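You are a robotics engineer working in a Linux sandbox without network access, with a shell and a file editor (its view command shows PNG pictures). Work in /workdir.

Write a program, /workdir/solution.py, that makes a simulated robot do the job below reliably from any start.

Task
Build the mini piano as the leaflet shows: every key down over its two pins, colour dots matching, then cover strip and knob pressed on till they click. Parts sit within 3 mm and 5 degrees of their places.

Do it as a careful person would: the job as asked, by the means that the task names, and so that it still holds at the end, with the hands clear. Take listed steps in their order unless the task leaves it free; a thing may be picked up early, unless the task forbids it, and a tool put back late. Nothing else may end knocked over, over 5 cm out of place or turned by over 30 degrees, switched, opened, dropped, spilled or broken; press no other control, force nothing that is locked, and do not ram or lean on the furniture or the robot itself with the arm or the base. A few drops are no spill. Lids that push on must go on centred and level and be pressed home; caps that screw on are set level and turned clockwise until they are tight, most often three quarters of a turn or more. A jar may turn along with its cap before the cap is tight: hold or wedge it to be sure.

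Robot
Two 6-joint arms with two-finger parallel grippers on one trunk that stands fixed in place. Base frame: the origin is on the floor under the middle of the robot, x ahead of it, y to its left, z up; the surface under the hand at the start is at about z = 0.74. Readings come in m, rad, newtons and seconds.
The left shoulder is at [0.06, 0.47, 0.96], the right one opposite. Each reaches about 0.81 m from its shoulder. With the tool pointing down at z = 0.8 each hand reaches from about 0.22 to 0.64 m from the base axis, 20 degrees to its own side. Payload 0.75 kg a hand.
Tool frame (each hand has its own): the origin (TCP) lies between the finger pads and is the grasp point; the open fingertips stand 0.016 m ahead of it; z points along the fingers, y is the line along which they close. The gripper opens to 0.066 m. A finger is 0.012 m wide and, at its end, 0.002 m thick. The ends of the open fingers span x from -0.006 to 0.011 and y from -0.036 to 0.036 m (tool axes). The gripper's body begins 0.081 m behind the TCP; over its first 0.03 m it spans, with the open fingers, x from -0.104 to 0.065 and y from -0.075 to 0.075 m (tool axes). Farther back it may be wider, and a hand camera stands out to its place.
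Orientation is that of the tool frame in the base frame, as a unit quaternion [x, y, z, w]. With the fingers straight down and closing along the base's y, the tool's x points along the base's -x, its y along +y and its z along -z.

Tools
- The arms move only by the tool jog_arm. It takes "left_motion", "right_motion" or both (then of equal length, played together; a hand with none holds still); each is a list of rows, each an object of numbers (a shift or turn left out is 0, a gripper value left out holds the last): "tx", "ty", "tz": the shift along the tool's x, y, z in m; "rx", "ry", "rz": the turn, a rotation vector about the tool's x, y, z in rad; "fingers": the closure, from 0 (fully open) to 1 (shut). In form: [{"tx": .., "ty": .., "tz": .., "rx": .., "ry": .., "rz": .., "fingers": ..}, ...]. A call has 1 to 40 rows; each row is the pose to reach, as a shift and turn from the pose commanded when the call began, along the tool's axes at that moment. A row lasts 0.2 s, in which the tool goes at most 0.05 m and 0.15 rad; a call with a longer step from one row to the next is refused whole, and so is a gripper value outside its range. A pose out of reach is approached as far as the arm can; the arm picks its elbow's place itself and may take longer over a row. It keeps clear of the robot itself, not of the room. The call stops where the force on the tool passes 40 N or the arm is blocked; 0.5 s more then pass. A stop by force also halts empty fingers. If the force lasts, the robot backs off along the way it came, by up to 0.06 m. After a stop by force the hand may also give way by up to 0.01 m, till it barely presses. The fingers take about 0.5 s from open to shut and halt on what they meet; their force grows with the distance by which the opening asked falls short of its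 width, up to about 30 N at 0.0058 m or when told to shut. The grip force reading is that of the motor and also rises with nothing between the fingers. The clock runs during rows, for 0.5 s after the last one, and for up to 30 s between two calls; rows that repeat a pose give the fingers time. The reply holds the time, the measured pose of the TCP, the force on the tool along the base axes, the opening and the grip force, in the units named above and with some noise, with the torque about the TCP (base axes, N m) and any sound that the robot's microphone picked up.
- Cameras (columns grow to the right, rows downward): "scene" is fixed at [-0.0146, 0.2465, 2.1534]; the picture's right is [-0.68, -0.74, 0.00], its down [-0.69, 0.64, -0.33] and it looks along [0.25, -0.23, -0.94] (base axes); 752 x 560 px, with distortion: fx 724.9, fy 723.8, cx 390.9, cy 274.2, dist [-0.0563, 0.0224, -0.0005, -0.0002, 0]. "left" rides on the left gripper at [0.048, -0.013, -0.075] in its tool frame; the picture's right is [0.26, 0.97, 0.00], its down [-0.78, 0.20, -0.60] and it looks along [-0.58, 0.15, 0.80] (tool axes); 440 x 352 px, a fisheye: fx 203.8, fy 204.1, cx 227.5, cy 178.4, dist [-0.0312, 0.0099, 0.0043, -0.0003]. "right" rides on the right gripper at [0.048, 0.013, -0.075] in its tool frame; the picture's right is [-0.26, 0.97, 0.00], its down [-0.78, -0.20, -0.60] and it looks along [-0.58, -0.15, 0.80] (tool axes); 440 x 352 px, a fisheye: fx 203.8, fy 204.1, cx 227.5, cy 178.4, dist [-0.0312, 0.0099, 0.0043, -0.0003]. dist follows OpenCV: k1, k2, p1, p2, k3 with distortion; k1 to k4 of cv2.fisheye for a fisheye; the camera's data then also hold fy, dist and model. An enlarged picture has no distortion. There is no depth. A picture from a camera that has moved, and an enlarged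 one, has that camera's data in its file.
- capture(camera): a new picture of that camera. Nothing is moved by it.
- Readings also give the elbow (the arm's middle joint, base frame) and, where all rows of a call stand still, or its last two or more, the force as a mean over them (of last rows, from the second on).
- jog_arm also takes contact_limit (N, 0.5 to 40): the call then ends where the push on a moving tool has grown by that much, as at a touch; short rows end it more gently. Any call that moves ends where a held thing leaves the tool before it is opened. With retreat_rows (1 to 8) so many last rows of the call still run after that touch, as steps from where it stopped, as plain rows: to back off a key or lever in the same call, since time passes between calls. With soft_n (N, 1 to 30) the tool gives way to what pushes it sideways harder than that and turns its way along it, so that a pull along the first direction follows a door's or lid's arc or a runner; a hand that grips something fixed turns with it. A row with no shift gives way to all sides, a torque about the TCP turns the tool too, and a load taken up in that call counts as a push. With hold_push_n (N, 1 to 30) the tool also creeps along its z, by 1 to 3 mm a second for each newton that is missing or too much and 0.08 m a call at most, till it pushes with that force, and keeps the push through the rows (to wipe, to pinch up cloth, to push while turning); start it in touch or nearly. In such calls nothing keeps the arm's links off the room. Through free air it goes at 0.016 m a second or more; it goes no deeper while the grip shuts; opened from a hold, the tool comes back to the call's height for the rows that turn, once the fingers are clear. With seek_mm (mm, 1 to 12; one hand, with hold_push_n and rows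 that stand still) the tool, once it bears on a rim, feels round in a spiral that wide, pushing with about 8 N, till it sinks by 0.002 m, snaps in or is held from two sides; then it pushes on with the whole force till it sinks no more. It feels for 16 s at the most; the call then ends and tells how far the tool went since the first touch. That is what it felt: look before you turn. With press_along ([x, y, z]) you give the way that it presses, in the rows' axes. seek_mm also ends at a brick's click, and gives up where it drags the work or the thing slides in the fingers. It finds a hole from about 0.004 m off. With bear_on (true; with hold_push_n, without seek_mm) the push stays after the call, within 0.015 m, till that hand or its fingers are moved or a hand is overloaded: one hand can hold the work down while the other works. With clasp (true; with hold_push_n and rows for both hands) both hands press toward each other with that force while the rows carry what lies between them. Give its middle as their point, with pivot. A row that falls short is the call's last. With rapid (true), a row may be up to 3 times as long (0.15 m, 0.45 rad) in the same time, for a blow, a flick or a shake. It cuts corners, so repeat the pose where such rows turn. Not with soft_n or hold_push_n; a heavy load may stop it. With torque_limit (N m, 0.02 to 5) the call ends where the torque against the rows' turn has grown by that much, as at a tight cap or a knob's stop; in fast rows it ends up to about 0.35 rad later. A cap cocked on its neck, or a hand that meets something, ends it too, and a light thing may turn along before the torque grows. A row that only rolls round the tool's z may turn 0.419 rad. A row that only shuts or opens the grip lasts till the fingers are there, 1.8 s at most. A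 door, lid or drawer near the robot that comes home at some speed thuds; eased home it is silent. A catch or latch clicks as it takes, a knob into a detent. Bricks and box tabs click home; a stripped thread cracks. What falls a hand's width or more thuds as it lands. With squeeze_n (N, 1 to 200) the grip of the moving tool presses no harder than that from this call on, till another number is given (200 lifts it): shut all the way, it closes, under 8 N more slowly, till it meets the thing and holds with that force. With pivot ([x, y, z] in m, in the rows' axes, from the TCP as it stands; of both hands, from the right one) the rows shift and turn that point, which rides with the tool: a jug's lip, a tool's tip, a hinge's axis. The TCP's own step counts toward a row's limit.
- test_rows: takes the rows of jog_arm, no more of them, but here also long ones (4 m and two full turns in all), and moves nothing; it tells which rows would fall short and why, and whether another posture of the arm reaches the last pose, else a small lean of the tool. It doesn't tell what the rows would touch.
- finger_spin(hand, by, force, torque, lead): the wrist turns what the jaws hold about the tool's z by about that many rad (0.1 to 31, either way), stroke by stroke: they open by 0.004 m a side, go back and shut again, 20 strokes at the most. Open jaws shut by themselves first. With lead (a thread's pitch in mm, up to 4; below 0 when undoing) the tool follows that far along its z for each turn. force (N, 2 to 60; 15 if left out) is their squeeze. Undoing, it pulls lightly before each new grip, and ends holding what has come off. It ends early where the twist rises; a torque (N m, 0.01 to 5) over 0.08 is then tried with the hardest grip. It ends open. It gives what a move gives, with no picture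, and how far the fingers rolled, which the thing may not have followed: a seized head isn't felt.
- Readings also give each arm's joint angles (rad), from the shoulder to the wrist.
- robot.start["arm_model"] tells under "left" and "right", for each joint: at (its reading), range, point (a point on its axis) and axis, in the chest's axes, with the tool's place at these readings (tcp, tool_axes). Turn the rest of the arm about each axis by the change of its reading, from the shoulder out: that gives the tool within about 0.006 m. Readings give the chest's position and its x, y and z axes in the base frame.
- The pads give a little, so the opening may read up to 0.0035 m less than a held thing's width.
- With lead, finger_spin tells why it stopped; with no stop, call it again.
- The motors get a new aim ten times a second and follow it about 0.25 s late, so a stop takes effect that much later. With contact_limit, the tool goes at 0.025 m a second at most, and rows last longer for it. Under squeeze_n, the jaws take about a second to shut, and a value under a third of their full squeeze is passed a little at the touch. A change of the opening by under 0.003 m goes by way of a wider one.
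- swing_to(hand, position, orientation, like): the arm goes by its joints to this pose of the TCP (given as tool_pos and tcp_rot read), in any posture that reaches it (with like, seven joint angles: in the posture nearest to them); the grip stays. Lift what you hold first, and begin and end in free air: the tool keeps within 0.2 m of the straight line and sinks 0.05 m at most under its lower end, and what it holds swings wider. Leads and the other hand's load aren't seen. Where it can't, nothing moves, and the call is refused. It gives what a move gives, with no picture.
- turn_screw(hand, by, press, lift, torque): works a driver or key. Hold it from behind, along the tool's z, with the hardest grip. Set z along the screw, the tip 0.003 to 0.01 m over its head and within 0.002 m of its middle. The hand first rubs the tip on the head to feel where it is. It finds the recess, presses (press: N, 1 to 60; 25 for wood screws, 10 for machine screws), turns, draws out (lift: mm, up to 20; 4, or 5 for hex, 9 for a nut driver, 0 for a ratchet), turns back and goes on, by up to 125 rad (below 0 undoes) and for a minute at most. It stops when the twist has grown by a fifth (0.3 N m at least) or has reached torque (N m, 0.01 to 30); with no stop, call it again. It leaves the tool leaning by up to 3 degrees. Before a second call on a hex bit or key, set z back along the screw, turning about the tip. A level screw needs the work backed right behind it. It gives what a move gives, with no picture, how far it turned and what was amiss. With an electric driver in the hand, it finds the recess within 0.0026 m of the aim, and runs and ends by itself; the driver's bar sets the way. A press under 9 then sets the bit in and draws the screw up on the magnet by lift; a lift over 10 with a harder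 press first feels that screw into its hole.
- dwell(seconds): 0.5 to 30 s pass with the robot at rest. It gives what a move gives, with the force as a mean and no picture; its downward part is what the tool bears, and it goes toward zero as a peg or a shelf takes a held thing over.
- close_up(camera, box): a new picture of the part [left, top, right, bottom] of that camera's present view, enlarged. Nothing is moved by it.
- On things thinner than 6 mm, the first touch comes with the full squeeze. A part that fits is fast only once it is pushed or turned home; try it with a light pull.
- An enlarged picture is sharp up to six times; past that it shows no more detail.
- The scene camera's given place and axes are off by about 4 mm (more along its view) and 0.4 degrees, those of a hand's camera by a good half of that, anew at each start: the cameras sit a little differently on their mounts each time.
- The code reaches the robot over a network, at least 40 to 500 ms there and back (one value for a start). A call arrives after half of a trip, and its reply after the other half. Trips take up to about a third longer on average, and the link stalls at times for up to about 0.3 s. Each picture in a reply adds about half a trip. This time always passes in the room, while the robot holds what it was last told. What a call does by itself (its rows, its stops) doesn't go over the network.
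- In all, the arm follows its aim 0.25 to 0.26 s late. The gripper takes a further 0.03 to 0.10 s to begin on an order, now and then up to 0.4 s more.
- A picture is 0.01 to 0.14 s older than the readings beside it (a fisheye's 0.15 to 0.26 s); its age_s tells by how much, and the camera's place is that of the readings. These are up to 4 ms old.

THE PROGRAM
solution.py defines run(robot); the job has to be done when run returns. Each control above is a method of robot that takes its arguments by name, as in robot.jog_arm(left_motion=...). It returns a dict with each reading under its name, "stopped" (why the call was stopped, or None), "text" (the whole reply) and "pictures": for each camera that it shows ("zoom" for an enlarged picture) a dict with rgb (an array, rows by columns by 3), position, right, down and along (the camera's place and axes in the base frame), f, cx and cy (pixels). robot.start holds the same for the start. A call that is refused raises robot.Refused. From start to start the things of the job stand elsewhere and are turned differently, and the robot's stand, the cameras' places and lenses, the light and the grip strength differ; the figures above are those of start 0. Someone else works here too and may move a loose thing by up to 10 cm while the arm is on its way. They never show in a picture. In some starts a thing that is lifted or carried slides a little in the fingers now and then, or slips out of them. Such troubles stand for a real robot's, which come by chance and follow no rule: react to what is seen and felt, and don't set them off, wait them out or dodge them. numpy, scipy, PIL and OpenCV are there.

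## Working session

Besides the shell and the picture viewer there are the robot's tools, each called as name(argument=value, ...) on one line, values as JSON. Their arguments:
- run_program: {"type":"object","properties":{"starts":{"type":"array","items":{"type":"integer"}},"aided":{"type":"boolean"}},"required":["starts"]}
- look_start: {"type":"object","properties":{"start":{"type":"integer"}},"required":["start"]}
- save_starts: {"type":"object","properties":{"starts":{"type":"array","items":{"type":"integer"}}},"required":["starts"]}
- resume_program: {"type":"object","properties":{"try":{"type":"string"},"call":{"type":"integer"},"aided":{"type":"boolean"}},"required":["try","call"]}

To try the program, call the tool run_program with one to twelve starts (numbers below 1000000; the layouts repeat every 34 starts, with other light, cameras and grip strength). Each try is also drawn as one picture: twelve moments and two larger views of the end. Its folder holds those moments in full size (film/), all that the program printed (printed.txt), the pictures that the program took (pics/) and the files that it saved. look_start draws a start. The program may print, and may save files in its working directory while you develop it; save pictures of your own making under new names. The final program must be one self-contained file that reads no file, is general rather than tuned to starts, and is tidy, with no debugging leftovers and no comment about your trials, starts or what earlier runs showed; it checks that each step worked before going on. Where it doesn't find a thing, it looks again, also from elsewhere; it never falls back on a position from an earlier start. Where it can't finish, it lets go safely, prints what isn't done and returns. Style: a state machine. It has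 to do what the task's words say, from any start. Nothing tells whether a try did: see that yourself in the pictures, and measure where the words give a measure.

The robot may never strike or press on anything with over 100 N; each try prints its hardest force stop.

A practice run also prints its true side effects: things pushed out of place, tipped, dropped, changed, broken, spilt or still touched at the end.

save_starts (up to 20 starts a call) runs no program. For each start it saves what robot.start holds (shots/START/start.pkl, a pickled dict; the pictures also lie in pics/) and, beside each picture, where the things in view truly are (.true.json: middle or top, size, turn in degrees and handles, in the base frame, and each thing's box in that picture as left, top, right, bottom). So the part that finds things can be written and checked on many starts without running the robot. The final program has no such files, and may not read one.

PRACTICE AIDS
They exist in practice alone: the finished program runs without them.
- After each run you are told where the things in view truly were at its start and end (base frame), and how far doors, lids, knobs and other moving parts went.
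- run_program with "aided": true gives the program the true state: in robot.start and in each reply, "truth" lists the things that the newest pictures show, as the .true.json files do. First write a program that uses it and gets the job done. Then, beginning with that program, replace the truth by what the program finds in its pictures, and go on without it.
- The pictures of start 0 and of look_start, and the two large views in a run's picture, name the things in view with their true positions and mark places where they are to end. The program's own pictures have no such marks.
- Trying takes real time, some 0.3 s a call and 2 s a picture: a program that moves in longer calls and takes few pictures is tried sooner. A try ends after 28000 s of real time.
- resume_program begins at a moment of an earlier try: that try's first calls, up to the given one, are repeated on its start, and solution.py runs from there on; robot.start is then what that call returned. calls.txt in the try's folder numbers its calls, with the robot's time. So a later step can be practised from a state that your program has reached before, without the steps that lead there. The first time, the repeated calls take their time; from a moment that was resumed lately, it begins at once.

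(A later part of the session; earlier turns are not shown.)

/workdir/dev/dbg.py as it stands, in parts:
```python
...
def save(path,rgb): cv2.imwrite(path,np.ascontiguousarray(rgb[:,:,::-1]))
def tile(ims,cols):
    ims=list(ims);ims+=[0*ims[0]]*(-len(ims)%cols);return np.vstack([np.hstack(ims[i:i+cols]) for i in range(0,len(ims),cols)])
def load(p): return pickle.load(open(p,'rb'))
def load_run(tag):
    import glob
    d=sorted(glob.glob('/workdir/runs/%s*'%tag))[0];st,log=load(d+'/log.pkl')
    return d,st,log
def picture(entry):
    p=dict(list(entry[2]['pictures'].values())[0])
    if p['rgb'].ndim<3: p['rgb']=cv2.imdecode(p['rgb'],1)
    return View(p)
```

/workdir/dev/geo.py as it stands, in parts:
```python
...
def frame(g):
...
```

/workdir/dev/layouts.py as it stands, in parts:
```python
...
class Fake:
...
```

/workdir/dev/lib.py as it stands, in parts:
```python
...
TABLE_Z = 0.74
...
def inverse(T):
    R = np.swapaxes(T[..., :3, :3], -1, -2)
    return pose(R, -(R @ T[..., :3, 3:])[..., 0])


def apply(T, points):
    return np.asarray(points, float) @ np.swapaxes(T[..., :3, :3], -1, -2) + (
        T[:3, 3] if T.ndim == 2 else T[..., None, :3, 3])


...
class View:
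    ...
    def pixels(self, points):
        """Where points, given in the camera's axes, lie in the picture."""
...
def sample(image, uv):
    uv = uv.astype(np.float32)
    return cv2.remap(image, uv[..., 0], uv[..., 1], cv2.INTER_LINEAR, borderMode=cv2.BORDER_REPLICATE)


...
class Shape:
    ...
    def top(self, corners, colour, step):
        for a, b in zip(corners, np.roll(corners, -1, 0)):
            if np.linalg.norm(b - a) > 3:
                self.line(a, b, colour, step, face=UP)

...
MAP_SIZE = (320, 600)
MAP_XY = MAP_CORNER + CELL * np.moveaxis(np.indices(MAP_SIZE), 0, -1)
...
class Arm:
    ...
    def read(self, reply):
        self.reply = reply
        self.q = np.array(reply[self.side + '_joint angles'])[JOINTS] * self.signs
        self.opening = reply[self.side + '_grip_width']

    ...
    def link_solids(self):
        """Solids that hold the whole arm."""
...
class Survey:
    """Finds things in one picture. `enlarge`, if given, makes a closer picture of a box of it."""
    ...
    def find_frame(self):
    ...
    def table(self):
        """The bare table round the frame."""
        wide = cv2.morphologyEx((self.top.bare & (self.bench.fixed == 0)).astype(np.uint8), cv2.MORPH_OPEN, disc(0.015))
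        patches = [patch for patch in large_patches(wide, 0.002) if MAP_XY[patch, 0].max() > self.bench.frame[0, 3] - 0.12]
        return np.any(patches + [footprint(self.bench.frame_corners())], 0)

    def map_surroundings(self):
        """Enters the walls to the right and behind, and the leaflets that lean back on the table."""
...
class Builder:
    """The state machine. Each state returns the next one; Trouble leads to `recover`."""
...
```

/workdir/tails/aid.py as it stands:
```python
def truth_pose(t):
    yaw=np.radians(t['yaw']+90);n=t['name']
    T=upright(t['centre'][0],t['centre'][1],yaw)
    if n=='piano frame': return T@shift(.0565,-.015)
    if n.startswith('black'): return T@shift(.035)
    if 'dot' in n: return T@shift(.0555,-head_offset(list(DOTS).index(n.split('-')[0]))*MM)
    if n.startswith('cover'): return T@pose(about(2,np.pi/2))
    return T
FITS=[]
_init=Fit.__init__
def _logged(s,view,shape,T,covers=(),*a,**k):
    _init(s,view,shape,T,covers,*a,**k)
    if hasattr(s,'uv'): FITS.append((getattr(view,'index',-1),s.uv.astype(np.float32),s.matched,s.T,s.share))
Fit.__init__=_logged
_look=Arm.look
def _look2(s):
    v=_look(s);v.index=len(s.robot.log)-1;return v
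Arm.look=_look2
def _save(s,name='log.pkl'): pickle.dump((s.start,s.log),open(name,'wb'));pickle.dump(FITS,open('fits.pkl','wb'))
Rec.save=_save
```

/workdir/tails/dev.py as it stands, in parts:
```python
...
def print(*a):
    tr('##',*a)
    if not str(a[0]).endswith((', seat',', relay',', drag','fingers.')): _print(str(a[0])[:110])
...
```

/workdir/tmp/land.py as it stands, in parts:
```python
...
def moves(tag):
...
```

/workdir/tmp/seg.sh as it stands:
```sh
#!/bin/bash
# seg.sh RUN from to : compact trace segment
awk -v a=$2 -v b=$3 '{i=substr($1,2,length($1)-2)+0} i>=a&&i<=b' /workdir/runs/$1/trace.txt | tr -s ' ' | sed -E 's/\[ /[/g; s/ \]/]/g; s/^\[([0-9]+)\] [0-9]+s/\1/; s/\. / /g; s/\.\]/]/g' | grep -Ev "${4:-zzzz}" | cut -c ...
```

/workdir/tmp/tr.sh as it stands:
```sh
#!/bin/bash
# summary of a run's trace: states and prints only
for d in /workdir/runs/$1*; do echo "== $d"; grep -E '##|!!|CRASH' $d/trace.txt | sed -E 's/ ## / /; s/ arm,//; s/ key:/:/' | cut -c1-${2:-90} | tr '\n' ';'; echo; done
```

run_program(starts=[56,58,41,44,34,62,37,51])

```text
start 56: the program ran to its end; ended at 1137 s after 619 calls; force stops 0; side effects: none; picture: runs/020_start56/film.png
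truly, at the start (base frame, m): red-dot piano key middle [0.273, 0.261, 0.748], turned 67.0 degrees; orange-dot piano key middle [0.447, -0.305, 0.748], turned -104.0 degrees; yellow-dot piano key middle [0.52, 0.291, 0.748], turned 8.0 degrees; green-dot piano key middle [0.239, 0.154, 0.748], turned -102.0 degrees; teal-dot piano key middle [0.287, -0.376, 0.748], turned -92.0 degrees; blue-dot piano key middle [0.266, 0.076, 0.748], turned -91.0 degrees; purple-dot piano key middle [0.406, 0.171, 0.748], turned -96.0 degrees; pink-dot piano key middle [0.246, -0.29, 0.748], turned -59.0 degrees; black piano key middle [0.508, 0.013, 0.753], turned -126.0 degrees; black piano key middle [0.444, 0.113, 0.753], turned -87.0 degrees; black piano key middle [0.415, 0.276, 0.753], turned -26.0 degrees; black piano key middle [0.49, -0.393, 0.753], turned -79.0 degrees; black piano key middle [0.48, -0.241, 0.753], turned -84.0 degrees; cover strip middle [0.217, -0.082, 0.749], turned -82.0 degrees; volume knob middle [0.535, -0.139, 0.749], turned 171.0 degrees; piano frame middle [0.363, -0.082, 0.768], turned -90.0 degrees
truly, at the end (base frame, m): red-dot piano key middle [0.364, -0.014, 0.768], turned -90.0 degrees; orange-dot piano key middle [0.364, -0.038, 0.768], turned -90.0 degrees; yellow-dot piano key middle [0.364, -0.061, 0.768], turned -90.0 degrees; green-dot piano key middle [0.364, -0.085, 0.768], turned -90.0 degrees; teal-dot piano key middle [0.364, -0.108, 0.768], turned -90.0 degrees; blue-dot piano key middle [0.365, -0.132, 0.768], turned -90.0 degrees; purple-dot piano key middle [0.365, -0.155, 0.768], turned -90.0 degrees; pink-dot piano key middle [0.365, -0.179, 0.768], turned -90.0 degrees; black piano key middle [0.385, -0.093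, 0.773], turned -89.0 degrees; black piano key middle [0.384, -0.052, 0.773], turned -89.0 degrees; black piano key middle [0.385, -0.024, 0.773], turned -90.0 degrees; black piano key middle [0.385, -0.147, 0.773], turned -90.0 degrees; black piano key middle [0.385, -0.12, 0.773], turned -90.0 degrees; cover strip middle [0.424, -0.096, 0.787], turned -90.0 degrees; volume knob middle [0.33, 0.022, 0.795], turned 172.0 degrees; brown mailer right inner wall middle [0.315, 0.463, 0.741], turned to 0.0 degrees (shut 90.0, open 0.0)
truly, parts that move: brown mailer right inner wall turns from 90 (shut) to 0 (open) degrees: 0 at the start, 0 to 0 on the way, 0 at the end
Trouble in grasp: the purple key is not under the hand
The piano is built.
t 1137 cpu 160 calls 619 mem 289

start 58: the program ran to its end; ended at 1254 s after 677 calls; force stops 0; side effects: none; picture: runs/020_start58/film.png
truly, at the start (base frame, m): red-dot piano key middle [0.294, 0.101, 0.748], turned -93.0 degrees; orange-dot piano key middle [0.444, -0.344, 0.748], turned -109.0 degrees; yellow-dot piano key middle [0.446, 0.206, 0.748], turned -87.0 degrees; green-dot piano key middle [0.26, 0.252, 0.748], turned -93.0 degrees; teal-dot piano key middle [0.222, -0.5, 0.748], turned 32.0 degrees; blue-dot piano key middle [0.344, 0.031, 0.748], turned -88.0 degrees; purple-dot piano key middle [0.498, 0.077, 0.748], turned -115.0 degrees; pink-dot piano key middle [0.253, -0.343, 0.748], turned -82.0 degrees; black piano key middle [0.319, 0.168, 0.753], turned -52.0 degrees; black piano key middle [0.474, 0.272, 0.753], turned 54.0 degrees; black piano key middle [0.479, 0.149, 0.753], turned -86.0 degrees; black piano key middle [0.328, -0.546, 0.753], turned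 -131.0 degrees; black piano key middle [0.509, -0.148, 0.753], turned -75.0 degrees; cover strip middle [0.201, -0.147, 0.749], turned -89.0 degrees; volume knob middle [0.444, -0.439, 0.749], turned 165.0 degrees; piano frame middle [0.363, -0.132, 0.768], turned -90.0 degrees
truly, at the end (base frame, m): red-dot piano key middle [0.363, -0.065, 0.768], turned -90.0 degrees; orange-dot piano key middle [0.362, -0.088, 0.768], turned -91.0 degrees; yellow-dot piano key middle [0.363, -0.112, 0.768], turned -90.0 degrees; green-dot piano key middle [0.362, -0.135, 0.768], turned -90.0 degrees; teal-dot piano key middle [0.362, -0.158, 0.768], turned -90.0 degrees; blue-dot piano key middle [0.362, -0.182, 0.768], turned -90.0 degrees; purple-dot piano key middle [0.362, -0.206, 0.768], turned -90.0 degrees; pink-dot piano key middle [0.362, -0.229, 0.768], turned -90.0 degrees; black piano key middle [0.383, -0.102, 0.773], turned -91.0 degrees; black piano key middle [0.383, -0.074, 0.773], turned -90.0 degrees; black piano key middle [0.382, -0.144, 0.773], turned -90.0 degrees; black piano key middle [0.382, -0.197, 0.773], turned -91.0 degrees; black piano key middle [0.382, -0.171, 0.773], turned -90.0 degrees; cover strip middle [0.422, -0.147, 0.787], turned 90.0 degrees; volume knob middle [0.329, -0.028, 0.795], turned 119.0 degrees; brown mailer right outer wall middle [0.315, 0.494, 0.741], turned to -0.0 degrees (shut 90.0, open 0.0)
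truly, parts that move: brown mailer right outer wall turns from 90 (shut) to 0 (open) degrees: -0 at the start, -0 to -0 on the way, -0 at the end
Trouble in grasp: the left arm was stopped: out of reach
The piano is built.
t 1254 cpu 180 calls 677 mem 327

start 41: the program ran to its end; ended at 98 s after 69 calls; force stops 0; side effects: none; picture: runs/020_start41/film.png
truly, at the start (base frame, m): red-dot piano key middle [0.339, 0.16, 0.748], turned -90.0 degrees; orange-dot piano key middle [0.621, -0.418, 0.748], turned -95.0 degrees; yellow-dot piano key middle [0.639, 0.243, 0.748], turned 87.0 degrees; green-dot piano key middle [0.336, 0.255, 0.748], turned -155.0 degrees; teal-dot piano key middle [0.46, -0.358, 0.748], turned -94.0 degrees; blue-dot piano key middle [0.358, 0.1, 0.748], turned -81.0 degrees; purple-dot piano key middle [0.447, 0.306, 0.748], turned -22.0 degrees; pink-dot piano key middle [0.375, -0.48, 0.748], turned 42.0 degrees; black piano key middle [0.667, 0.199, 0.753], turned -94.0 degrees; black piano key middle [0.516, 0.134, 0.753], turned 115.0 degrees; black piano key middle [0.588, -0.026, 0.753], turned -155.0 degrees; black piano key middle [0.367, -0.28, 0.753], turned 70.0 degrees; black piano key middle [0.484, -0.302, 0.753], turned 77.0 degrees; cover strip middle [0.309, -0.1, 0.749], turned -82.0 degrees; volume knob middle [0.621, -0.179, 0.749], turned 91.0 degrees; piano frame middle [0.463, -0.082, 0.768], turned -90.0 degrees
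truly, at the end (base frame, m): red-dot piano key middle [0.339, 0.16, 0.748], turned -90.0 degrees; orange-dot piano key middle [0.621, -0.418, 0.748], turned -95.0 degrees; yellow-dot piano key middle [0.639, 0.243, 0.748], turned 87.0 degrees; green-dot piano key middle [0.336, 0.255, 0.748], turned -155.0 degrees; teal-dot piano key middle [0.46, -0.358, 0.748], turned -94.0 degrees; blue-dot piano key middle [0.358, 0.1, 0.748], turned -81.0 degrees; purple-dot piano key middle [0.447, 0.306, 0.748], turned -22.0 degrees; pink-dot piano key middle [0.375, -0.48, 0.748], turned 42.0 degrees; black piano key middle [0.667, 0.199, 0.753], turned -94.0 degrees; black piano key middle [0.516, 0.134, 0.753], turned 115.0 degrees; black piano key middle [0.588, -0.026, 0.753], turned -155.0 degrees; black piano key middle [0.367, -0.28, 0.753], turned 70.0 degrees; black piano key middle [0.484, -0.302, 0.753], turned 77.0 degrees; cover strip middle [0.309, -0.1, 0.749], turned -82.0 degrees; volume knob middle [0.621, -0.179, 0.749], turned 91.0 degrees; brown mailer right front ear middle [0.322, 0.56, 0.741], turned to -0.0 degrees (shut 90.0, open 0.0)
truly, parts that move: brown mailer right front ear turns from 90 (shut) to 0 (open) degrees: -0 at the start, -0 to -0 on the way, -0 at the end
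Trouble in survey: row 1 steps farther than a row can; nothing moved
Trouble in recover: row 1 steps farther than a row can; nothing moved
Trouble in recover: row 1 steps farther than a row can; nothing moved
Trouble in recover: row 1 steps farther than a row can; nothing moved
Trouble in recover: row 1 steps farther than a row can; nothing moved
Trouble in recover: row 1 steps farther than a row can; nothing moved
Trouble in recover: row 1 steps farther than a row can; nothing moved
Trouble in recover: row 1 steps farther than a row can; nothing moved
Trouble in recover: row 1 steps farther than a row can; nothing moved
Trouble in recover: row 1 steps farther than a row can; nothing moved
Trouble in recover: row 1 steps farther than a row can; nothing moved
Trouble in recover: row 1 steps farther than a row can; nothing moved
Trouble in finish: row 1 steps farther than a row can; nothing moved
Not fitted: black key, black key, black key, black key, black key, red key, orange key, yellow key, green key,
t 98 cpu 32 calls 56 mem 309

start 44: the program ran to its end; ended at 2155 s after 1134 calls; force stops 0; side effects: none; picture: runs/020_start44/film.png
truly, at the start (base frame, m): red-dot piano key middle [0.298, 0.159, 0.748], turned -93.0 degrees; orange-dot piano key middle [0.434, -0.386, 0.748], turned 19.0 degrees; yellow-dot piano key middle [0.664, 0.302, 0.748], turned -125.0 degrees; green-dot piano key middle [0.372, 0.279, 0.748], turned -105.0 degrees; teal-dot piano key middle [0.256, -0.182, 0.748], turned 23.0 degrees; blue-dot piano key middle [0.309, 0.094, 0.748], turned -94.0 degrees; purple-dot piano key middle [0.482, 0.143, 0.748], turned -90.0 degrees; pink-dot piano key middle [0.302, -0.381, 0.748], turned -57.0 degrees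; black piano key middle [0.308, 0.21, 0.753], turned -98.0 degrees; black piano key middle [0.45, 0.107, 0.753], turned -88.0 degrees; black piano key middle [0.508, 0.261, 0.753], turned 49.0 degrees; black piano key middle [0.373, -0.261, 0.753], turned 101.0 degrees; black piano key middle [0.624, -0.391, 0.753], turned -72.0 degrees; cover strip middle [0.564, -0.16, 0.749], turned 88.0 degrees; volume knob middle [0.552, -0.33, 0.749], turned -15.0 degrees; piano frame middle [0.413, -0.082, 0.768], turned -90.0 degrees
truly, at the end (base frame, m): red-dot piano key middle [0.415, -0.009, 0.768], turned -92.0 degrees; orange-dot piano key middle [0.415, -0.033, 0.768], turned -92.0 degrees; yellow-dot piano key middle [0.413, -0.056, 0.768], turned -92.0 degrees; green-dot piano key middle [0.372, 0.279, 0.748], turned -105.0 degrees; teal-dot piano key middle [0.412, -0.103, 0.768], turned -92.0 degrees; blue-dot piano key middle [0.411, -0.127, 0.768], turned -92.0 degrees; purple-dot piano key middle [0.482, 0.143, 0.748], turned -90.0 degrees; pink-dot piano key middle [0.303, -0.382, 0.748], turned -59.0 degrees; black piano key middle [0.434, -0.047, 0.773], turned -92.0 degrees; black piano key middle [0.433, -0.089, 0.773], turned -92.0 degrees; black piano key middle [0.435, -0.019, 0.773], turned -92.0 degrees; black piano key middle [0.432, -0.116, 0.773], turned -92.0 degrees; black piano key middle [0.432, -0.142, 0.773], turned -92.0 degrees; cover strip middle [0.564, -0.16, 0.749], turned 88.0 degrees; volume knob middle [0.552, -0.33, 0.749], turned -15.0 degrees; brown mailer right inner wall middle [0.365, 0.463, 0.741], turned to 0.0 degrees (shut 90.0, open 0.0)
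truly, parts that move: brown mailer right inner wall turns from 90 (shut) to 0 (open) degrees: 0 at the start, 0 to 0 on the way, 0 at the end; brown mailer right wall top turns from 90 (shut) to 0 (open) degrees: 0 at the start, 0 to 0 on the way, 0 at the end
Trouble in grasp: the black key is not to be seen in the fingers
Trouble in set_down: the black key is not to be seen in the fingers
Trouble in lower: the yellow key does not go over its pins
Trouble in lower: the yellow key does not go over its pins
Trouble in lower: the yellow key does not go over its pins
Trouble in lower: the yellow key does not go over its pins
Trouble in lower: the yellow key does not go over its pins
Trouble in lower: the blue key does not go over its pins
Trouble in lower: the blue key does not go over its pins
Trouble in lower: the blue key does not go over its pins
Trouble in lower: the blue key does not go over its pins
Trouble in lower: the pink key does not go over its pins
Not fitted: green key, purple key, pink key, cover strip, knob.
t 2154 cpu 326 calls 1134 mem 302

start 34: the program ran to its end; ended at 1106 s after 625 calls; force stops 0; side effects: none; picture: runs/020_start34/film.png
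truly, at the start (base frame, m): red-dot piano key middle [0.237, 0.063, 0.748], turned -82.0 degrees; orange-dot piano key middle [0.415, -0.424, 0.748], turned -96.0 degrees; yellow-dot piano key middle [0.52, 0.209, 0.748], turned 4.0 degrees; green-dot piano key middle [0.333, 0.185, 0.748], turned -98.0 degrees; teal-dot piano key middle [0.353, -0.601, 0.748], turned 135.0 degrees; blue-dot piano key middle [0.295, -0.017, 0.748], turned -82.0 degrees; purple-dot piano key middle [0.489, 0.073, 0.748], turned 79.0 degrees; pink-dot piano key middle [0.266, -0.398, 0.748], turned -55.0 degrees; black piano key middle [0.323, 0.115, 0.753], turned -79.0 degrees; black piano key middle [0.544, -0.117, 0.753], turned 18.0 degrees; black piano key middle [0.481, -0.095, 0.753], turned -164.0 degrees; black piano key middle [0.539, -0.487, 0.753], turned -117.0 degrees; black piano key middle [0.474, -0.334, 0.753], turned -86.0 degrees; cover strip middle [0.237, -0.185, 0.749], turned -87.0 degrees; volume knob middle [0.326, -0.511, 0.749], turned 125.0 degrees; piano frame middle [0.363, -0.182, 0.768], turned -90.0 degrees
truly, at the end (base frame, m): red-dot piano key middle [0.364, -0.114, 0.768], turned -90.0 degrees; orange-dot piano key middle [0.363, -0.138, 0.768], turned -90.0 degrees; yellow-dot piano key middle [0.364, -0.162, 0.768], turned -90.0 degrees; green-dot piano key middle [0.363, -0.185, 0.768], turned -90.0 degrees; teal-dot piano key middle [0.364, -0.209, 0.768], turned -90.0 degrees; blue-dot piano key middle [0.364, -0.232, 0.768], turned -90.0 degrees; purple-dot piano key middle [0.364, -0.255, 0.768], turned -90.0 degrees; pink-dot piano key middle [0.364, -0.279, 0.768], turned -90.0 degrees; black piano key middle [0.384, -0.124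, 0.773], turned -90.0 degrees; black piano key middle [0.384, -0.152, 0.773], turned -90.0 degrees; black piano key middle [0.385, -0.193, 0.773], turned -90.0 degrees; black piano key middle [0.384, -0.247, 0.773], turned -90.0 degrees; black piano key middle [0.385, -0.22, 0.773], turned -90.0 degrees; cover strip middle [0.423, -0.197, 0.787], turned -90.0 degrees; volume knob middle [0.33, -0.078, 0.795], turned 104.0 degrees; brown mailer right outer wall middle [0.315, 0.444, 0.741], turned to -0.0 degrees (shut 90.0, open 0.0)
truly, parts that move: brown mailer right outer wall turns from 90 (shut) to 0 (open) degrees: -0 at the start, -0 to -0 on the way, -0 at the end
Trouble in grasp: the right arm was stopped: stopped in row 10 (right hand): the held thing left the tool; the
Trouble in set_down: the cover strip is not in the fingers
The piano is built.
t 1106 cpu 170 calls 625 mem 320

start 62: the program ran to its end; ended at 1334 s after 715 calls; force stops 0; side effects: none; picture: runs/020_start62/film.png
truly, at the start (base frame, m): red-dot piano key middle [0.518, 0.296, 0.748], turned 86.0 degrees; orange-dot piano key middle [0.59, -0.404, 0.748], turned -104.0 degrees; yellow-dot piano key middle [0.564, 0.218, 0.748], turned -65.0 degrees; green-dot piano key middle [0.291, 0.215, 0.748], turned -79.0 degrees; teal-dot piano key middle [0.415, -0.528, 0.748], turned 120.0 degrees; blue-dot piano key middle [0.294, 0.05, 0.748], turned 99.0 degrees; purple-dot piano key middle [0.521, 0.088, 0.748], turned -87.0 degrees; pink-dot piano key middle [0.422, -0.354, 0.748], turned -140.0 degrees; black piano key middle [0.379, 0.151, 0.753], turned -68.0 degrees; black piano key middle [0.433, 0.03, 0.753], turned -102.0 degrees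; black piano key middle [0.546, 0.134, 0.753], turned -87.0 degrees; black piano key middle [0.561, -0.198, 0.753], turned -38.0 degrees; black piano key middle [0.545, -0.309, 0.753], turned -102.0 degrees; cover strip middle [0.27, -0.121, 0.749], turned -80.0 degrees; volume knob middle [0.257, -0.271, 0.749], turned 73.0 degrees; memory stick box middle [0.285, 0.315, 0.748], turned -8.0 degrees
truly, at the end (base frame, m): red-dot piano key middle [0.413, -0.065, 0.768], turned -90.0 degrees; orange-dot piano key middle [0.413, -0.089, 0.768], turned -90.0 degrees; yellow-dot piano key middle [0.413, -0.112, 0.768], turned -90.0 degrees; green-dot piano key middle [0.413, -0.136, 0.768], turned -91.0 degrees; teal-dot piano key middle [0.413, -0.159, 0.768], turned -91.0 degrees; blue-dot piano key middle [0.413, -0.183, 0.768], turned -90.0 degrees; purple-dot piano key middle [0.412, -0.206, 0.768], turned -91.0 degrees; pink-dot piano key middle [0.413, -0.23, 0.768], turned -91.0 degrees; black piano key middle [0.434, -0.074, 0.773], turned -90.0 degrees; black piano key middle [0.433, -0.144, 0.773], turned -91.0 degrees; black piano key middle [0.434, -0.103, 0.773], turned -91.0 degrees; black piano key middle [0.434, -0.171, 0.773], turned -90.0 degrees; black piano key middle [0.433, -0.198, 0.773], turned -91.0 degrees; cover strip middle [0.472, -0.148, 0.787], turned -90.0 degrees; volume knob middle [0.38, -0.028, 0.795], turned -152.0 degrees; brown mailer right front ear middle [0.272, 0.51, 0.741], turned to -0.0 degrees (shut 90.0, open 0.0)
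truly, parts that move: brown mailer right front ear turns from 90 (shut) to 0 (open) degrees: -0 at the start, -0 to -0 on the way, -0 at the end
Trouble in lower: the teal key does not go over its pins
Trouble in lower: the blue key is not to be seen in the fingers
The piano is built.
t 1334 cpu 181 calls 715 mem 298

start 37: the program ran to its end; ended at 478 s after 246 calls; force stops 0; side effects: black key is still touched; picture: runs/020_start37/film.png
truly, at the start (base frame, m): red-dot piano key middle [0.404, 0.162, 0.748], turned -94.0 degrees; orange-dot piano key middle [0.512, -0.361, 0.748], turned 97.0 degrees; yellow-dot piano key middle [0.443, 0.248, 0.748], turned -99.0 degrees; green-dot piano key middle [0.588, 0.286, 0.748], turned -31.0 degrees; teal-dot piano key middle [0.445, -0.479, 0.748], turned 140.0 degrees; blue-dot piano key middle [0.415, 0.097, 0.748], turned -85.0 degrees; purple-dot piano key middle [0.608, 0.185, 0.748], turned -86.0 degrees; pink-dot piano key middle [0.349, -0.365, 0.748], turned -87.0 degrees; black piano key middle [0.288, 0.168, 0.753], turned 164.0 degrees; black piano key middle [0.617, 0.081, 0.753], turned 18.0 degrees; black piano key middle [0.618, -0.019, 0.753], turned -123.0 degrees; black piano key middle [0.33, -0.249, 0.753], turned -29.0 degrees; black piano key middle [0.618, -0.165, 0.753], turned -8.0 degrees; cover strip middle [0.305, -0.06, 0.749], turned -89.0 degrees; volume knob middle [0.564, -0.286, 0.749], turned 142.0 degrees; memory stick box middle [0.335, 0.365, 0.748], turned -8.0 degrees
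truly, at the end (base frame, m): red-dot piano key middle [0.404, 0.162, 0.748], turned -94.0 degrees; orange-dot piano key middle [0.512, -0.361, 0.748], turned 97.0 degrees; yellow-dot piano key middle [0.443, 0.248, 0.748], turned -99.0 degrees; green-dot piano key middle [0.588, 0.286, 0.748], turned -31.0 degrees; teal-dot piano key middle [0.445, -0.479, 0.748], turned 140.0 degrees; blue-dot piano key middle [0.415, 0.097, 0.748], turned -85.0 degrees; purple-dot piano key middle [0.608, 0.185, 0.748], turned -86.0 degrees; pink-dot piano key middle [0.349, -0.365, 0.748], turned -87.0 degrees; black piano key middle [0.484, -0.023, 0.773], turned -90.0 degrees; black piano key middle [0.484, -0.051, 0.773], turned -90.0 degrees; black piano key middle [0.308, 0.124, 0.808], turned 3.0 degrees; black piano key middle [0.484, -0.147, 0.773], turned -90.0 degrees; black piano key middle [0.484, -0.119, 0.773], turned -90.0 degrees; cover strip middle [0.305, -0.06, 0.749], turned -89.0 degrees; volume knob middle [0.564, -0.286, 0.749], turned 142.0 degrees; piano frame middle [0.462, -0.081, 0.768], turned -90.0 degrees
truly, parts that move: brown mailer right front ear turns from 90 (shut) to 0 (open) degrees: -0 at the start, -0 to -0 on the way, -0 at the end
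Trouble in grasp: the fingers do not get down round the black key
Trouble in set_down: the black key is not to be seen in the fingers
Trouble in set_down: the black key is not to be seen in the fingers
Trouble in set_down: the black key is not to be seen in the fingers
Trouble in set_down: the black key is not to be seen in the fingers
Trouble in set_down: the black key is not to be seen in the fingers
Trouble in set_down: the black key is not to be seen in the fingers
Trouble in set_down: the black key is not to be seen in the fingers
Trouble in set_down: the black key is not to be seen in the fingers
Trouble in set_down: the black key is not to be seen in the fingers
Trouble in set_down: the black key is not to be seen in the fingers
Trouble in set_down: the black key is not to be seen in the fingers
Trouble in finish: a pose is out of the left arm's reach
Not fitted: black key, red key, orange key, yellow key, green key, teal key, blue key, purple key, pink key, c
t 478 cpu 70 calls 246 mem 324

start 51: the program ran to its end; ended at 1131 s after 599 calls; force stops 0; side effects: none; picture: runs/020_start51/film.png
truly, at the start (base frame, m): red-dot piano key middle [0.342, 0.163, 0.748], turned -83.0 degrees; orange-dot piano key middle [0.609, -0.284, 0.748], turned -82.0 degrees; yellow-dot piano key middle [0.674, 0.232, 0.748], turned 171.0 degrees; green-dot piano key middle [0.345, 0.254, 0.748], turned -103.0 degrees; teal-dot piano key middle [0.369, -0.405, 0.748], turned 81.0 degrees; blue-dot piano key middle [0.437, 0.082, 0.748], turned -95.0 degrees; purple-dot piano key middle [0.517, 0.318, 0.748], turned -25.0 degrees; pink-dot piano key middle [0.356, -0.34, 0.748], turned -90.0 degrees; black piano key middle [0.361, 0.312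, 0.753], turned 88.0 degrees; black piano key middle [0.611, 0.078, 0.753], turned -33.0 degrees; black piano key middle [0.533, 0.184, 0.753], turned -32.0 degrees; black piano key middle [0.464, -0.297, 0.753], turned 89.0 degrees; black piano key middle [0.571, -0.353, 0.753], turned 67.0 degrees; cover strip middle [0.317, -0.052, 0.749], turned 91.0 degrees; volume knob middle [0.589, -0.441, 0.749], turned -99.0 degrees; piano frame middle [0.463, -0.082, 0.768], turned -90.0 degrees
truly, at the end (base frame, m): red-dot piano key middle [0.463, -0.014, 0.768], turned -90.0 degrees; orange-dot piano key middle [0.463, -0.038, 0.768], turned -90.0 degrees; yellow-dot piano key middle [0.463, -0.062, 0.768], turned -90.0 degrees; green-dot piano key middle [0.463, -0.085, 0.768], turned -90.0 degrees; teal-dot piano key middle [0.463, -0.108, 0.768], turned -90.0 degrees; blue-dot piano key middle [0.464, -0.132, 0.768], turned -90.0 degrees; purple-dot piano key middle [0.463, -0.156, 0.768], turned -90.0 degrees; pink-dot piano key middle [0.463, -0.179, 0.768], turned -90.0 degrees; black piano key middle [0.483, -0.024, 0.773], turned -91.0 degrees; black piano key middle [0.483, -0.093, 0.773], turned -90.0 degrees; black piano key middle [0.483, -0.052, 0.773], turned -90.0 degrees; black piano key middle [0.484, -0.12, 0.773], turned -90.0 degrees; black piano key middle [0.484, -0.147, 0.773], turned -90.0 degrees; cover strip middle [0.523, -0.097, 0.787], turned 90.0 degrees; volume knob middle [0.43, 0.022, 0.795], turned -54.0 degrees; brown mailer right front ear middle [0.322, 0.56, 0.741], turned to -0.0 degrees (shut 90.0, open 0.0)
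truly, parts that move: brown mailer right front ear turns from 90 (shut) to 0 (open) degrees: -0 at the start, -0 to -0 on the way, -0 at the end
The piano is built.
t 1131 cpu 151 calls 599 mem 292
```

```bash
cd /workdir
bash tmp/seg.sh 020_start41 30 60 'meas' | head -30; tail -18 runs/020_start41/calls.txt | cut -c1-200
```

```text
33 unfound ['black key']
35 tips True [0.2 -1.2 -2 2 0.4 -3.3]
35 cal 0.94 [1.2 6.3 -1.7 1 -4.6 13.8] -> [0 0 -0 -0.2 0.1 0]
37 cal 0.94 [-3.8 -0.2 -1.2 0.1 6 -0.6] -> [-1.6 0.2 -0.3 -1.6 2.8 -1.1]
40 cal 0.92 [0.1 -1 1 -3.4 -4.2 0.3] -> [-0 -0.3 0.6 -2.5 -1.4 1.5]
42 cal 0.96 [-0.8 -2.7 -0.2 -1.2 5.3 -4.6] -> [-0.4 -1.8 -0.1 -0.3 4.6 -3.2]
44 unfound ['black key']
44 ## Trouble in survey: row 1 steps farther than a row can; nothing moved
45 ## Trouble in recover: row 1 steps farther than a row can; nothing moved
46 ## Trouble in recover: row 1 steps farther than a row can; nothing moved
47 ## Trouble in recover: row 1 steps farther than a row can; nothing moved
48 ## Trouble in recover: row 1 steps farther than a row can; nothing moved
49 ## Trouble in recover: row 1 steps farther than a row can; nothing moved
50 ## Trouble in recover: row 1 steps farther than a row can; nothing moved
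51 ## Trouble in recover: row 1 steps farther than a row can; nothing moved
52 ## Trouble in recover: row 1 steps farther than a row can; nothing moved
53 ## Trouble in recover: row 1 steps farther than a row can; nothing moved
54 ## Trouble in recover: row 1 steps farther than a row can; nothing moved
55 ## Trouble in recover: row 1 steps farther than a row can; nothing moved
55 ## Trouble in finish: row 1 steps farther than a row can; nothing moved
55 ## Not fitted: black key, black key, black key, black key, black key, red key, orange key, yellow key, green key, tea
39 66.9 s jog_arm
40 68.0 s jog_arm
41 68.2 s capture
42 74.2 s jog_arm
43 74.3 s capture
44 81.6 s jog_arm
45 81.8 s capture
46 86.5 s jog_arm
47 87.6 s jog_arm
48 88.7 s jog_arm
49 89.8 s jog_arm
50 90.9 s jog_arm
51 92.0 s jog_arm
52 93.1 s jog_arm
53 94.2 s jog_arm
54 95.3 s jog_arm
55 96.5 s jog_arm
56 97.5 s jog_arm
```

```bash
cd /workdir && bash tmp/tr.sh 020_start37 80; bash tmp/seg.sh 020_start37 150 225 'meas' | head -60
```

```text
== /workdir/runs/020_start37
[42] 72s black: right seat;[68] 116s black: right seat;[104] 206s black: left seat;[129] 253s black: left relay;[151] 298s black: right seat;[161] 319s The black key has slid in the fingers.;[179] 350s black: left relay;[196] 382s Trouble in grasp: the fingers do not get down round the black key;[202] 394s black: left relay;[211] 415s The black key has slid in the fingers.;[215] 424s Trouble in set_down: the black key is not to be seen in the fingers;[218] 430s Trouble in set_down: the black key is not to be seen in the fingers;[221] 435s Trouble in set_down: the black key is not to be seen in the fingers;[224] 440s Trouble in set_down: the black key is not to be seen in the fingers;[227] 446s Trouble in set_down: the black key is not to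 be seen in the fingers;[230] 451s Trouble in set_down: the black key is not to be seen in the fingers;[233] 456s Trouble in set_down: the black key is not to be seen in the fingers;[236] 462s Trouble in set_down: the black key is not to be seen in the fingers;[239] 467s Trouble in set_down: the black key is not to be seen in the fingers;[242] 472s Trouble in set_down: the black key is not to be seen in the fingers;[245] 478s Trouble in set_down: the black key is not to be seen in the fingers;[245] 478s Trouble in finish: a pose is out of the left arm's reach;[245] 478s Not fitted: black key, red key, orange key, yellow key, green key, te;
150 -> check_spot
151 sight 0.82/146 [-0.4 -0.9 -0.7 -0.5 -0.1 11.7] tip [-1.7 -1.3 62.1]
151 -> choose
151 ## black key: right arm, seat
151 -> approach cost 0.4 grip [-45 0 10.5] z [2.8 -0 -9.6] x 1.0 src [293.6 157.6] goal [521.8 -60]
154 sight 0.91/188 [-2.8 0.9 -2.3 0.1 0.1 -3.4] tip [2.9 -0.6 62.2]
154 cal 0.91 [-2.8 0.9 -2.3 0.1 0.1 -3.4] -> [-2.5 0.5 -2.2 -0.4 -0.1 -3.6]
154 -> grasp
156 sight 0.75/182 [1.1 -0.6 0 0.4 -0.3 -4.2] tip [-2.2 0.1 28.4]
158 sight 0.68/149 [-0.8 0.6 0.2 -0.9 -0.2 1.1] tip [1.7 0.1 1.1]
161 rival 31:2 0.79:0.60 [1.7 -0.8 4.4 0.5 3.5 0.8]
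161 ## The black key has slid in the fingers.
161 load 0.79/132 [1.1 0.1 4.8 0.1 3.4 1.2] at [-44.5 -0.1 6.6] w 11.8
161 -> line_up
165 load 0.81/132 [-0.2 -0.1 -0.1 0.2 0.7 -1.3] at [-44.2 -0.1 6.6] w 11.8
165 frame 0.88/459 [-1.3 1.3 2 -2.3 -3.8 -2.1]
165 ERR [1.4 -2.8 58.1 1.4 -2.5 58.3]
165 -> lower
167 load 0.83/132 [-0 -0 0 -0 -0.1 0.3] at [-44.2 -0 6.6] w 11.8
167 frame 0.85/439 [0.9 -0.4 0.9 -2.1 -4.2 0.2]
167 ERR [-0.1 1.5 28.2 -0.1 1.7 29.5]
169 load 0.83/132 [-0 -0 -0 -0.1 0.1 -0.4] at [-44.2 -0 6.6] w 11.8
169 frame 0.83/440 [-0.6 0.3 -1 -0.7 3.5 0.2]
169 ERR [0.6 -1.5 26 0.6 -1.4 27]
171 load 0.85/132 [0 -0 0 0 -0.2 0.3] at [-44.2 0 6.6] w 11.8
171 frame 0.83/440 [-0.7 -0.2 -0.4 -1.2 1 -1.8]
171 ERR [-0.9 -0.6 26.9 -0.9 -0.5 27.6]
173 rival 5:5 0.77:0.77 [-0.2 -0.1 0.8 -0 -26 -5.1]
173 load 0.77/132 [-0 0 0 -0 -0.1 0.4] at [-44.2 0 6.6] w 11.8
173 frame 0.80/422 [0 -0.5 -0.6 -1.6 0 -0.2]
173 ERR [-0.2 -0.3 12 -0.2 -0.4 12.6]
175 rival 5:5 0.75:0.73 [-0.2 -0.1 0.6 -0.2 -22.3 -4.1]
175 load 0.73/132 [-0.1 0.1 -0.1 0 0.1 0.8] at [-44.1 -0 6.6] w 11.8
175 frame 0.76/399 [0.2 0.1 1.3 1.9 0.9 0.4]
175 ERR [-0.3 -0.6 0.9 -0.3 -0.7 1.3]
175 -> release
178 -> check_seat
179 frame 0.86/589 [0.7 -0.1 -0.8 2 -3.4 -0.3]
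179 rival 4:1 0.81:0.73 [0.6 0.1 -1.1 -0.9 -47.4 -1.6]
179 -> choose
179 ## black key: left arm, relay
179 -> approach cost 7.4 grip [-60 0 10.9] z [6.3 -1.1 -7.7] x 1.0 src [648.7 -46.2] goal [292 158.3]
182 sight 0.83/155 [0.6 0.4 -0.8 0.4 0.3 1.5] tip [-2.1 -0.2 58.6]
182 cal 0.83 [0.6 0.4 -0.8 0.4 0.3 1.5] -> [0.6 0.4 -0.7 0.4 0.2 1.5]
182 -> grasp
184 sight 0.84/154 [-0.9 0.7 -0.5 0.4 0.7 -0.8] tip [-0 0.8 26.1]
186 sight 0.82/152 [1 -0.6 1.1 0.5 -0.9 -3.4] tip [2.6 -0.6 7.3]
188 sight 0.81/152 [-1.1 0.4 -0.9 -0.5 1.1 3] tip [3.7 -0.8 7]
190 sight 0.84/152 [-0 0.4 -0.6 -0 0.7 -2] tip [4 -0.1 6.5]
192 sight 0.84/152 [0.6 0.1 0.6 0.5 -0.4 -2.6] tip [3.2 0.7 7.2]
194 sight 0.90/152 [-0.9 -0.4 -0.1 0.6 0.6 -1.8] tip [3 0.5 6.8]
196 sight 0.89/152 [-0.1 0.4 -0.5 0 0.9 1.4] tip [2.1 1.2 7]
196 ## Trouble in grasp: the fingers do not get down round the black key
199 -> survey
202 unfound []
202 -> choose
202 ## black key: left arm, relay
202 -> approach cost 8.3 grip [-60 0 12.8] z [6.3 -2.1 -7.5] x -1.0 src [648.8 -46.2] goal [310 158.3]
204 sight 0.95/186 [3.4 1.1 -0.3 0.2 -0.1 -3.8] tip [-4.9 -1.1 60.9]
204 cal 0.95 [3.4 1.1 -0.3 0.2 -0.1 -3.8] -> [3.3 1.1 -0.4 0.3 -0.1 -3.7]
```

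```bash
cd /workdir && bash tmp/seg.sh 020_start37 205 222 'meas' | head -40; cat tmp/show.py; python3 - <<'EOF'
import pickle,numpy as np
np.set_printoptions(precision=3,suppress=True,linewidth=200)
st,log=pickle.load(open('/workdir/runs/020_start41/log.pkl','rb'))
for i in (39,41,43,45,46):
    n,k,r=log[i];print(i,n,[len(v) for v in k.values() if isinstance(v,list)],r.get('right_joint angles'),r.get('left_joint angles'),r['stopped'])
M=pickle.load(open('/workdir/runs/020_start41/moves.pkl','rb'))
for m in M[-4:]: print(m)
EOF
```

```text
206 sight 0.98/193 [0.1 -0 0.3 0.7 -0.3 1.7] tip [-0.6 1 24.9]
208 sight 0.89/18 [0 0.4 0.2 -0.2 0.1 -2.7] tip [0.2 -0.7 -0.1]
211 rival 17:6 0.39:0.28 [5.2 0.6 23.6 41.5 -311.3 -3.8]
211 ## The black key has slid in the fingers.
211 load 0.39/67 [5.2 1 23.7 -0 -311.3 2.7] at [-65.2 -0.8 9.4] w 12.2
211 -> set_down
215 rival 3:5 0.44:0.24 [-4.2 0.1 -17.4 0.1 234.2 0]
215 ## Trouble in set_down: the black key is not to be seen in the fingers
216 -> set_down
218 rival 3:5 0.44:0.22 [-4.2 0.2 -17.5 0.1 235 -0.2]
218 ## Trouble in set_down: the black key is not to be seen in the fingers
219 -> set_down
221 rival 0:7 0.42:0.29 [-3.9 0.1 -16.6 -0 226.4 -1.3]
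221 ## Trouble in set_down: the black key is not to be seen in the fingers
222 -> set_down
import sys; sys.path.insert(0,'/workdir/dev')
from dbg import *
d,st,log=load_run(sys.argv[1]);F=load(d+'/fits.pkl');cols=int(sys.argv[2]);scale=float(sys.argv[3]);ims=[]
for a in sys.argv[4:]:
    i=int(a.strip('r'));v=picture(log[i]);fs=[]
    for k,uv,m,T,sh in F:
        if k==i and 'r' not in a: fs.append(type('f',(),dict(uv=uv,matched=m)))
    im=draw(v,fs[-3:],scale*440/v.size[0]);im=cv2.copyMakeBorder(im,0,max(0,round(352*scale)-im.shape[0]),0,0,0)[:round(352*scale),:round(440*scale)];cv2.putText(im,a,(4,18),0,.6,(255,255,0),2);ims.append(im)
save('/workdir/tmp/a.png',tile(ims,cols))
39 jog_arm [2] [0.543, 0.489, 0.0, 1.595, 0.562, 0.862, 1.778] [-0.044, -0.391, 0.0, 2.103, 0.002, 1.422, -0.047] None
41 jog_arm [22] [0.829, 0.948, 0.0, 0.639, -0.068, 1.623, 2.384] [-0.044, -0.391, 0.0, 2.103, 0.002, 1.422, -0.047] None
43 jog_arm [29] [-0.307, -0.019, 0.0, 2.054, 0.321, 1.229, 0.97] [-0.044, -0.391, 0.0, 2.103, 0.002, 1.422, -0.047] None
45 jog_arm [1] [-0.309, -0.019, 0.0, 2.053, 0.321, 1.23, 0.97] [-0.044, -0.391, 0.0, 2.103, 0.002, 1.422, -0.047] None
46 jog_arm [1] [-0.309, -0.017, 0.0, 2.053, 0.323, 1.232, 0.97] [-0.044, -0.391, 0.0, 2.103, 0.002, 1.422, -0.047] None
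(36, 'right', array([0.724, 0.949, 0.62 , 0.033, 1.669, 0.333]), array([ 0.929,  0.757,  1.028, -0.305,  1.286, -1.76 ]), array([ 0.929,  0.759,  1.031, -0.304,  1.288, -1.766]))
(39, 'right', array([ 0.929,  0.759,  1.031, -0.304,  1.288, -1.766]), array([0.544, 0.495, 1.588, 0.564, 0.868, 1.779]), array([0.543, 0.489, 1.595, 0.562, 0.862, 1.778]))
(41, 'right', array([0.543, 0.489, 1.595, 0.562, 0.862, 1.778]), array([ 0.83 ,  0.949,  0.633, -0.068,  1.629,  2.386]), array([ 0.829,  0.948,  0.639, -0.068,  1.623,  2.384]))
(43, 'right', array([ 0.829,  0.948,  0.639, -0.068,  1.623,  2.384]), array([-0.39 , -0.018,  2.055,  0.291,  1.233,  1.057]), array([-0.307, -0.019,  2.054,  0.321,  1.229,  0.97 ]))
```

```bash
cd /workdir && python3 - <<'EOF'
import pickle,numpy as np
st,log=pickle.load(open('/workdir/runs/020_start41/log.pkl','rb'))
for i in (43,45): print(log[i][2]['text'][:900]);print()
print(st['arm_model']['right']['range'])
EOF
python3 tmp/show.py 020_start37 3 1.1 206 208 211 215r 215 245r
```

```text
t: 81.6
left_tool_pos: [0.2992, 0.4803, 1.018]
left_tcp_rot: [0.001, 1.0, 0.0, 0.004]
left_wrist_force: [0.5, 0.1, 0.2]
left_moment: [0.0, 0.03, 0.01]
left_grip_width: 0.0659
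left_grip_force: 0.0
left_joint angles: [-0.044, -0.391, 0.0, 2.103, 0.002, 1.422, -0.047]
left_elbow: [-0.0004, 0.4659, 1.2576]
right_tool_pos: [0.3656, -0.5049, 0.9371]
right_tcp_rot: [0.638, 0.753, 0.119, -0.104]
right_wrist_force: [10.5, 31.9, -3.6]
right_moment: [-1.78, 0.68, 1.79]
right_grip_width: 0.0658
right_grip_force: 0.1
right_joint angles: [-0.307, -0.019, 0.0, 2.054, 0.321, 1.229, 0.97]
right_elbow: [0.1089, -0.4864, 1.2613]
right joints allow a turn about the tool's z of: [1.92, -4.014]
chest position: [0.0004, 0.0006, 0.96]
chest axes: [[1.0, 0.0, -0.0004], [0.0, 1.0, -0.0007], [0.0004, 0.0007, 1.0]]

t: 86.5
left_tool_pos: [0.2992, 0.4803, 1.0181]
left_tcp_rot: [0.001, 1.0, 0.0, 0.004]
left_wrist_force: [1.1, 0.3, 0.4]
left_mean force: [0.93, 0.06, 0.07]
left_moment: [0.0, 0.02, 0.03]
left_grip_width: 0.0659
left_grip_force: 0.1
left_joint angles: [-0.044, -0.391, 0.0, 2.103, 0.002, 1.422, -0.047]
left_elbow: [-0.0004, 0.4659, 1.2576]
right_tool_pos: [0.3656, -0.5048, 0.9373]
right_tcp_rot: [0.639, 0.753, 0.119, -0.105]
right_wrist_force: [10.0, 32.3, -3.5]
right_mean force: [10.1, 32.23, -3.12]
right_moment: [-1.95, 0.56, 1.71]
right_grip_width: 0.0658
right_grip_force: 0.0
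right_joint angles: [-0.309, -0.019, 0.0, 2.053, 0.321, 1.23, 0.97]
right_elbow: [0.1089, -0.4864, 1.2613]
right joints allow a turn about the tool's z of: [1.92, -4.014]
chest position: [0.0003, 0.0007, 0.96]
chest axes: [[1.0, 0.0, -0.0004], [0.0, 1.0, -0.0008], [0.0004, 0.0008, 1.0]]

[[-3.05433, 3.05433], [-1.81514, 1.22173], [0.0, 0.0], [0.03491, 3.10669], [-3.05433, 3.05433], [-1.8326, 2.19911], [-3.05433, 3.05433]]
```

View /workdir/tmp/a.png

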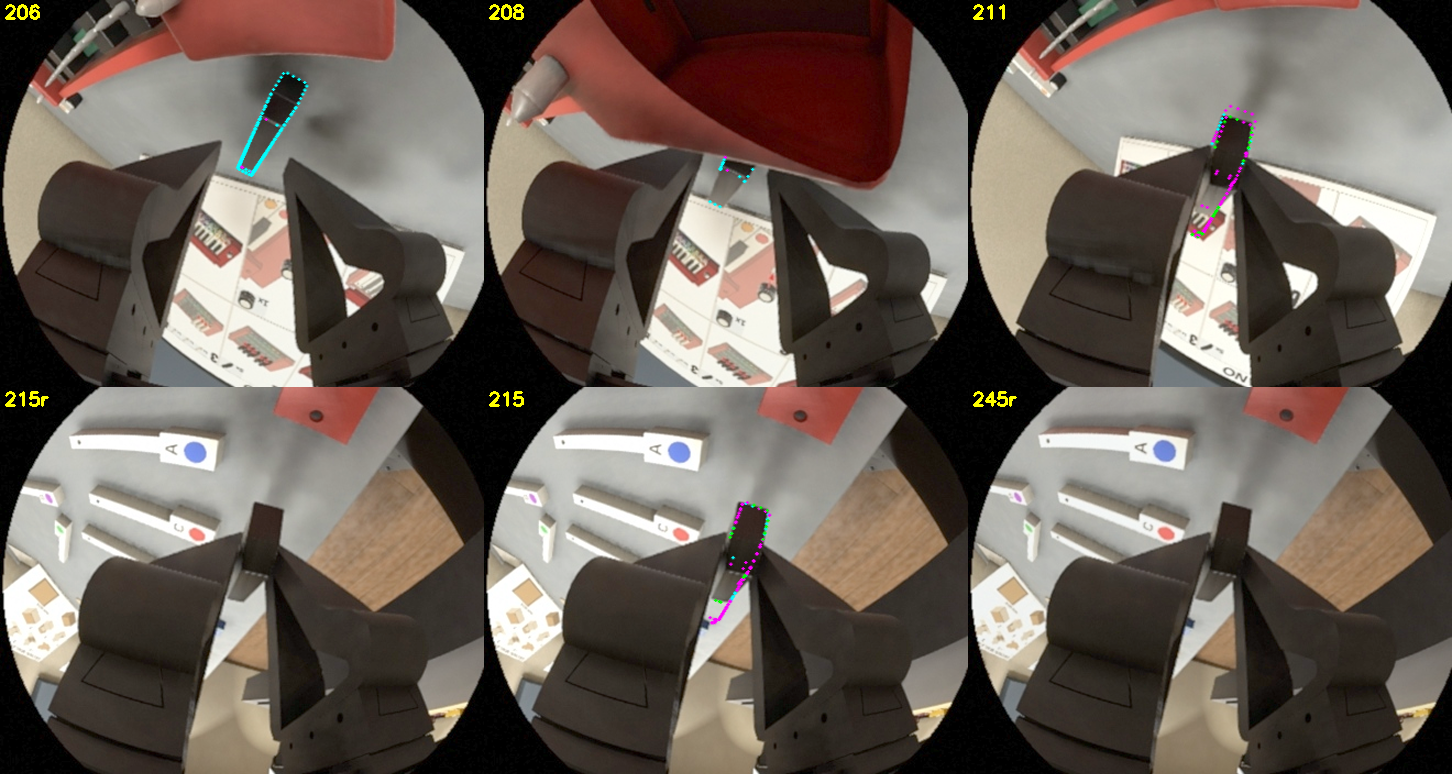

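```bash
cd /workdir && cat dev/dbg.py; cat > tmp/wall.py <<'EOF'
import sys; sys.path.insert(0,'/workdir/dev')
from layouts import *
ims=[]
for tag in sys.argv[1:]:
    d,st,log=load_run(tag);R=Fake(st);B=Builder(R)
    for i,e in enumerate(log):
        if e[0]=='capture' and e[1]['camera']=='scene': break
        if 'left_joint angles' in e[2]: [a.read(e[2]) for a in B.arms]
    v=picture(log[i]);S=Survey(B.bench,v,v.T,[p@v.T for a in B.arms for p in a.link_solids()]);S.find_frame();S.map_surroundings()
    uv=v.pixels(apply(inverse(v.T),np.dstack([MAP_XY,np.full(MAP_SIZE,TABLE_Z+.015)])));im=sample(v.rgb,uv).copy();m=im.copy()
    m[S.table()]=m[S.table()]//2+(0,100,0);m[B.bench.fixed>.5]=m[B.bench.fixed>.5]//2+(120,0,0);m[~S.top.seen]//=3
    ims+=[im[::-1,::-1].copy(),m[::-1,::-1].copy()];print(tag,B.bench.frame[:2,3],MAP_XY[S.table()].min(0),MAP_XY[S.table()].max(0))
save('/workdir/tmp/b.png',tile(ims,2))
EOF
python3 tmp/wall.py 020_start41 020_start62
```

```text
import sys,pickle; sys.path.insert(0,'/workdir/dev')
from lib import *
np.set_printoptions(precision=1,suppress=True,linewidth=200)
def draw(view,fits=(),scale=2,gain=.7,covers=()):
    im=(255*(view.rgb/255)**gain).astype(np.uint8)
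    if covers:
        g=grid(np.linspace(-1.2,1.2,300),np.linspace(-1,1,250));a=np.linalg.norm(g,axis=1,keepdims=True)+1e-9;P=np.c_[g/a*np.sin(a),np.cos(a)]*.3
        uv=view.pixels(P[hidden(P,np.zeros(3),covers)]);uv=uv[view.shows(uv)].round().astype(int);im[uv[:,1],uv[:,0],2]=160
    im=cv2.resize(im,None,fx=scale,fy=scale,interpolation=cv2.INTER_CUBIC)
    for f,col in zip(fits,[(0,255,255),(0,255,0),(255,255,0)]*9):
        if not hasattr(f,'uv'): continue
        for u,ok in zip(f.uv,f.matched): cv2.circle(im,tuple(np.round(((u+.5)*scale-.5)*8).astype(int)),8,col if ok else (255,0,255),-1,cv2.LINE_AA,3)
    return im
def save(path,rgb): cv2.imwrite(path,np.ascontiguousarray(rgb[:,:,::-1]))
def tile(ims,cols):
    ims=list(ims);ims+=[0*ims[0]]*(-len(ims)%cols);return np.vstack([np.hstack(ims[i:i+cols]) for i in range(0,len(ims),cols)])
def load(p): return pickle.load(open(p,'rb'))
def load_run(tag):
    import glob
    d=sorted(glob.glob('/workdir/runs/%s*'%tag))[0];st,log=load(d+'/log.pkl')
    return d,st,log
def picture(entry):
    p=dict(list(entry[2]['pictures'].values())[0])
    if p['rgb'].ndim<3: p['rgb']=cv2.imdecode(p['rgb'],1)
    return View(p)
020_start41 [ 0.5 -0.1] [ 0.2 -0.6] [0.9 0.6]
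020_start62 [ 0.5 -0.1] [ 0.2 -0.7] [0.9 0.6]
```

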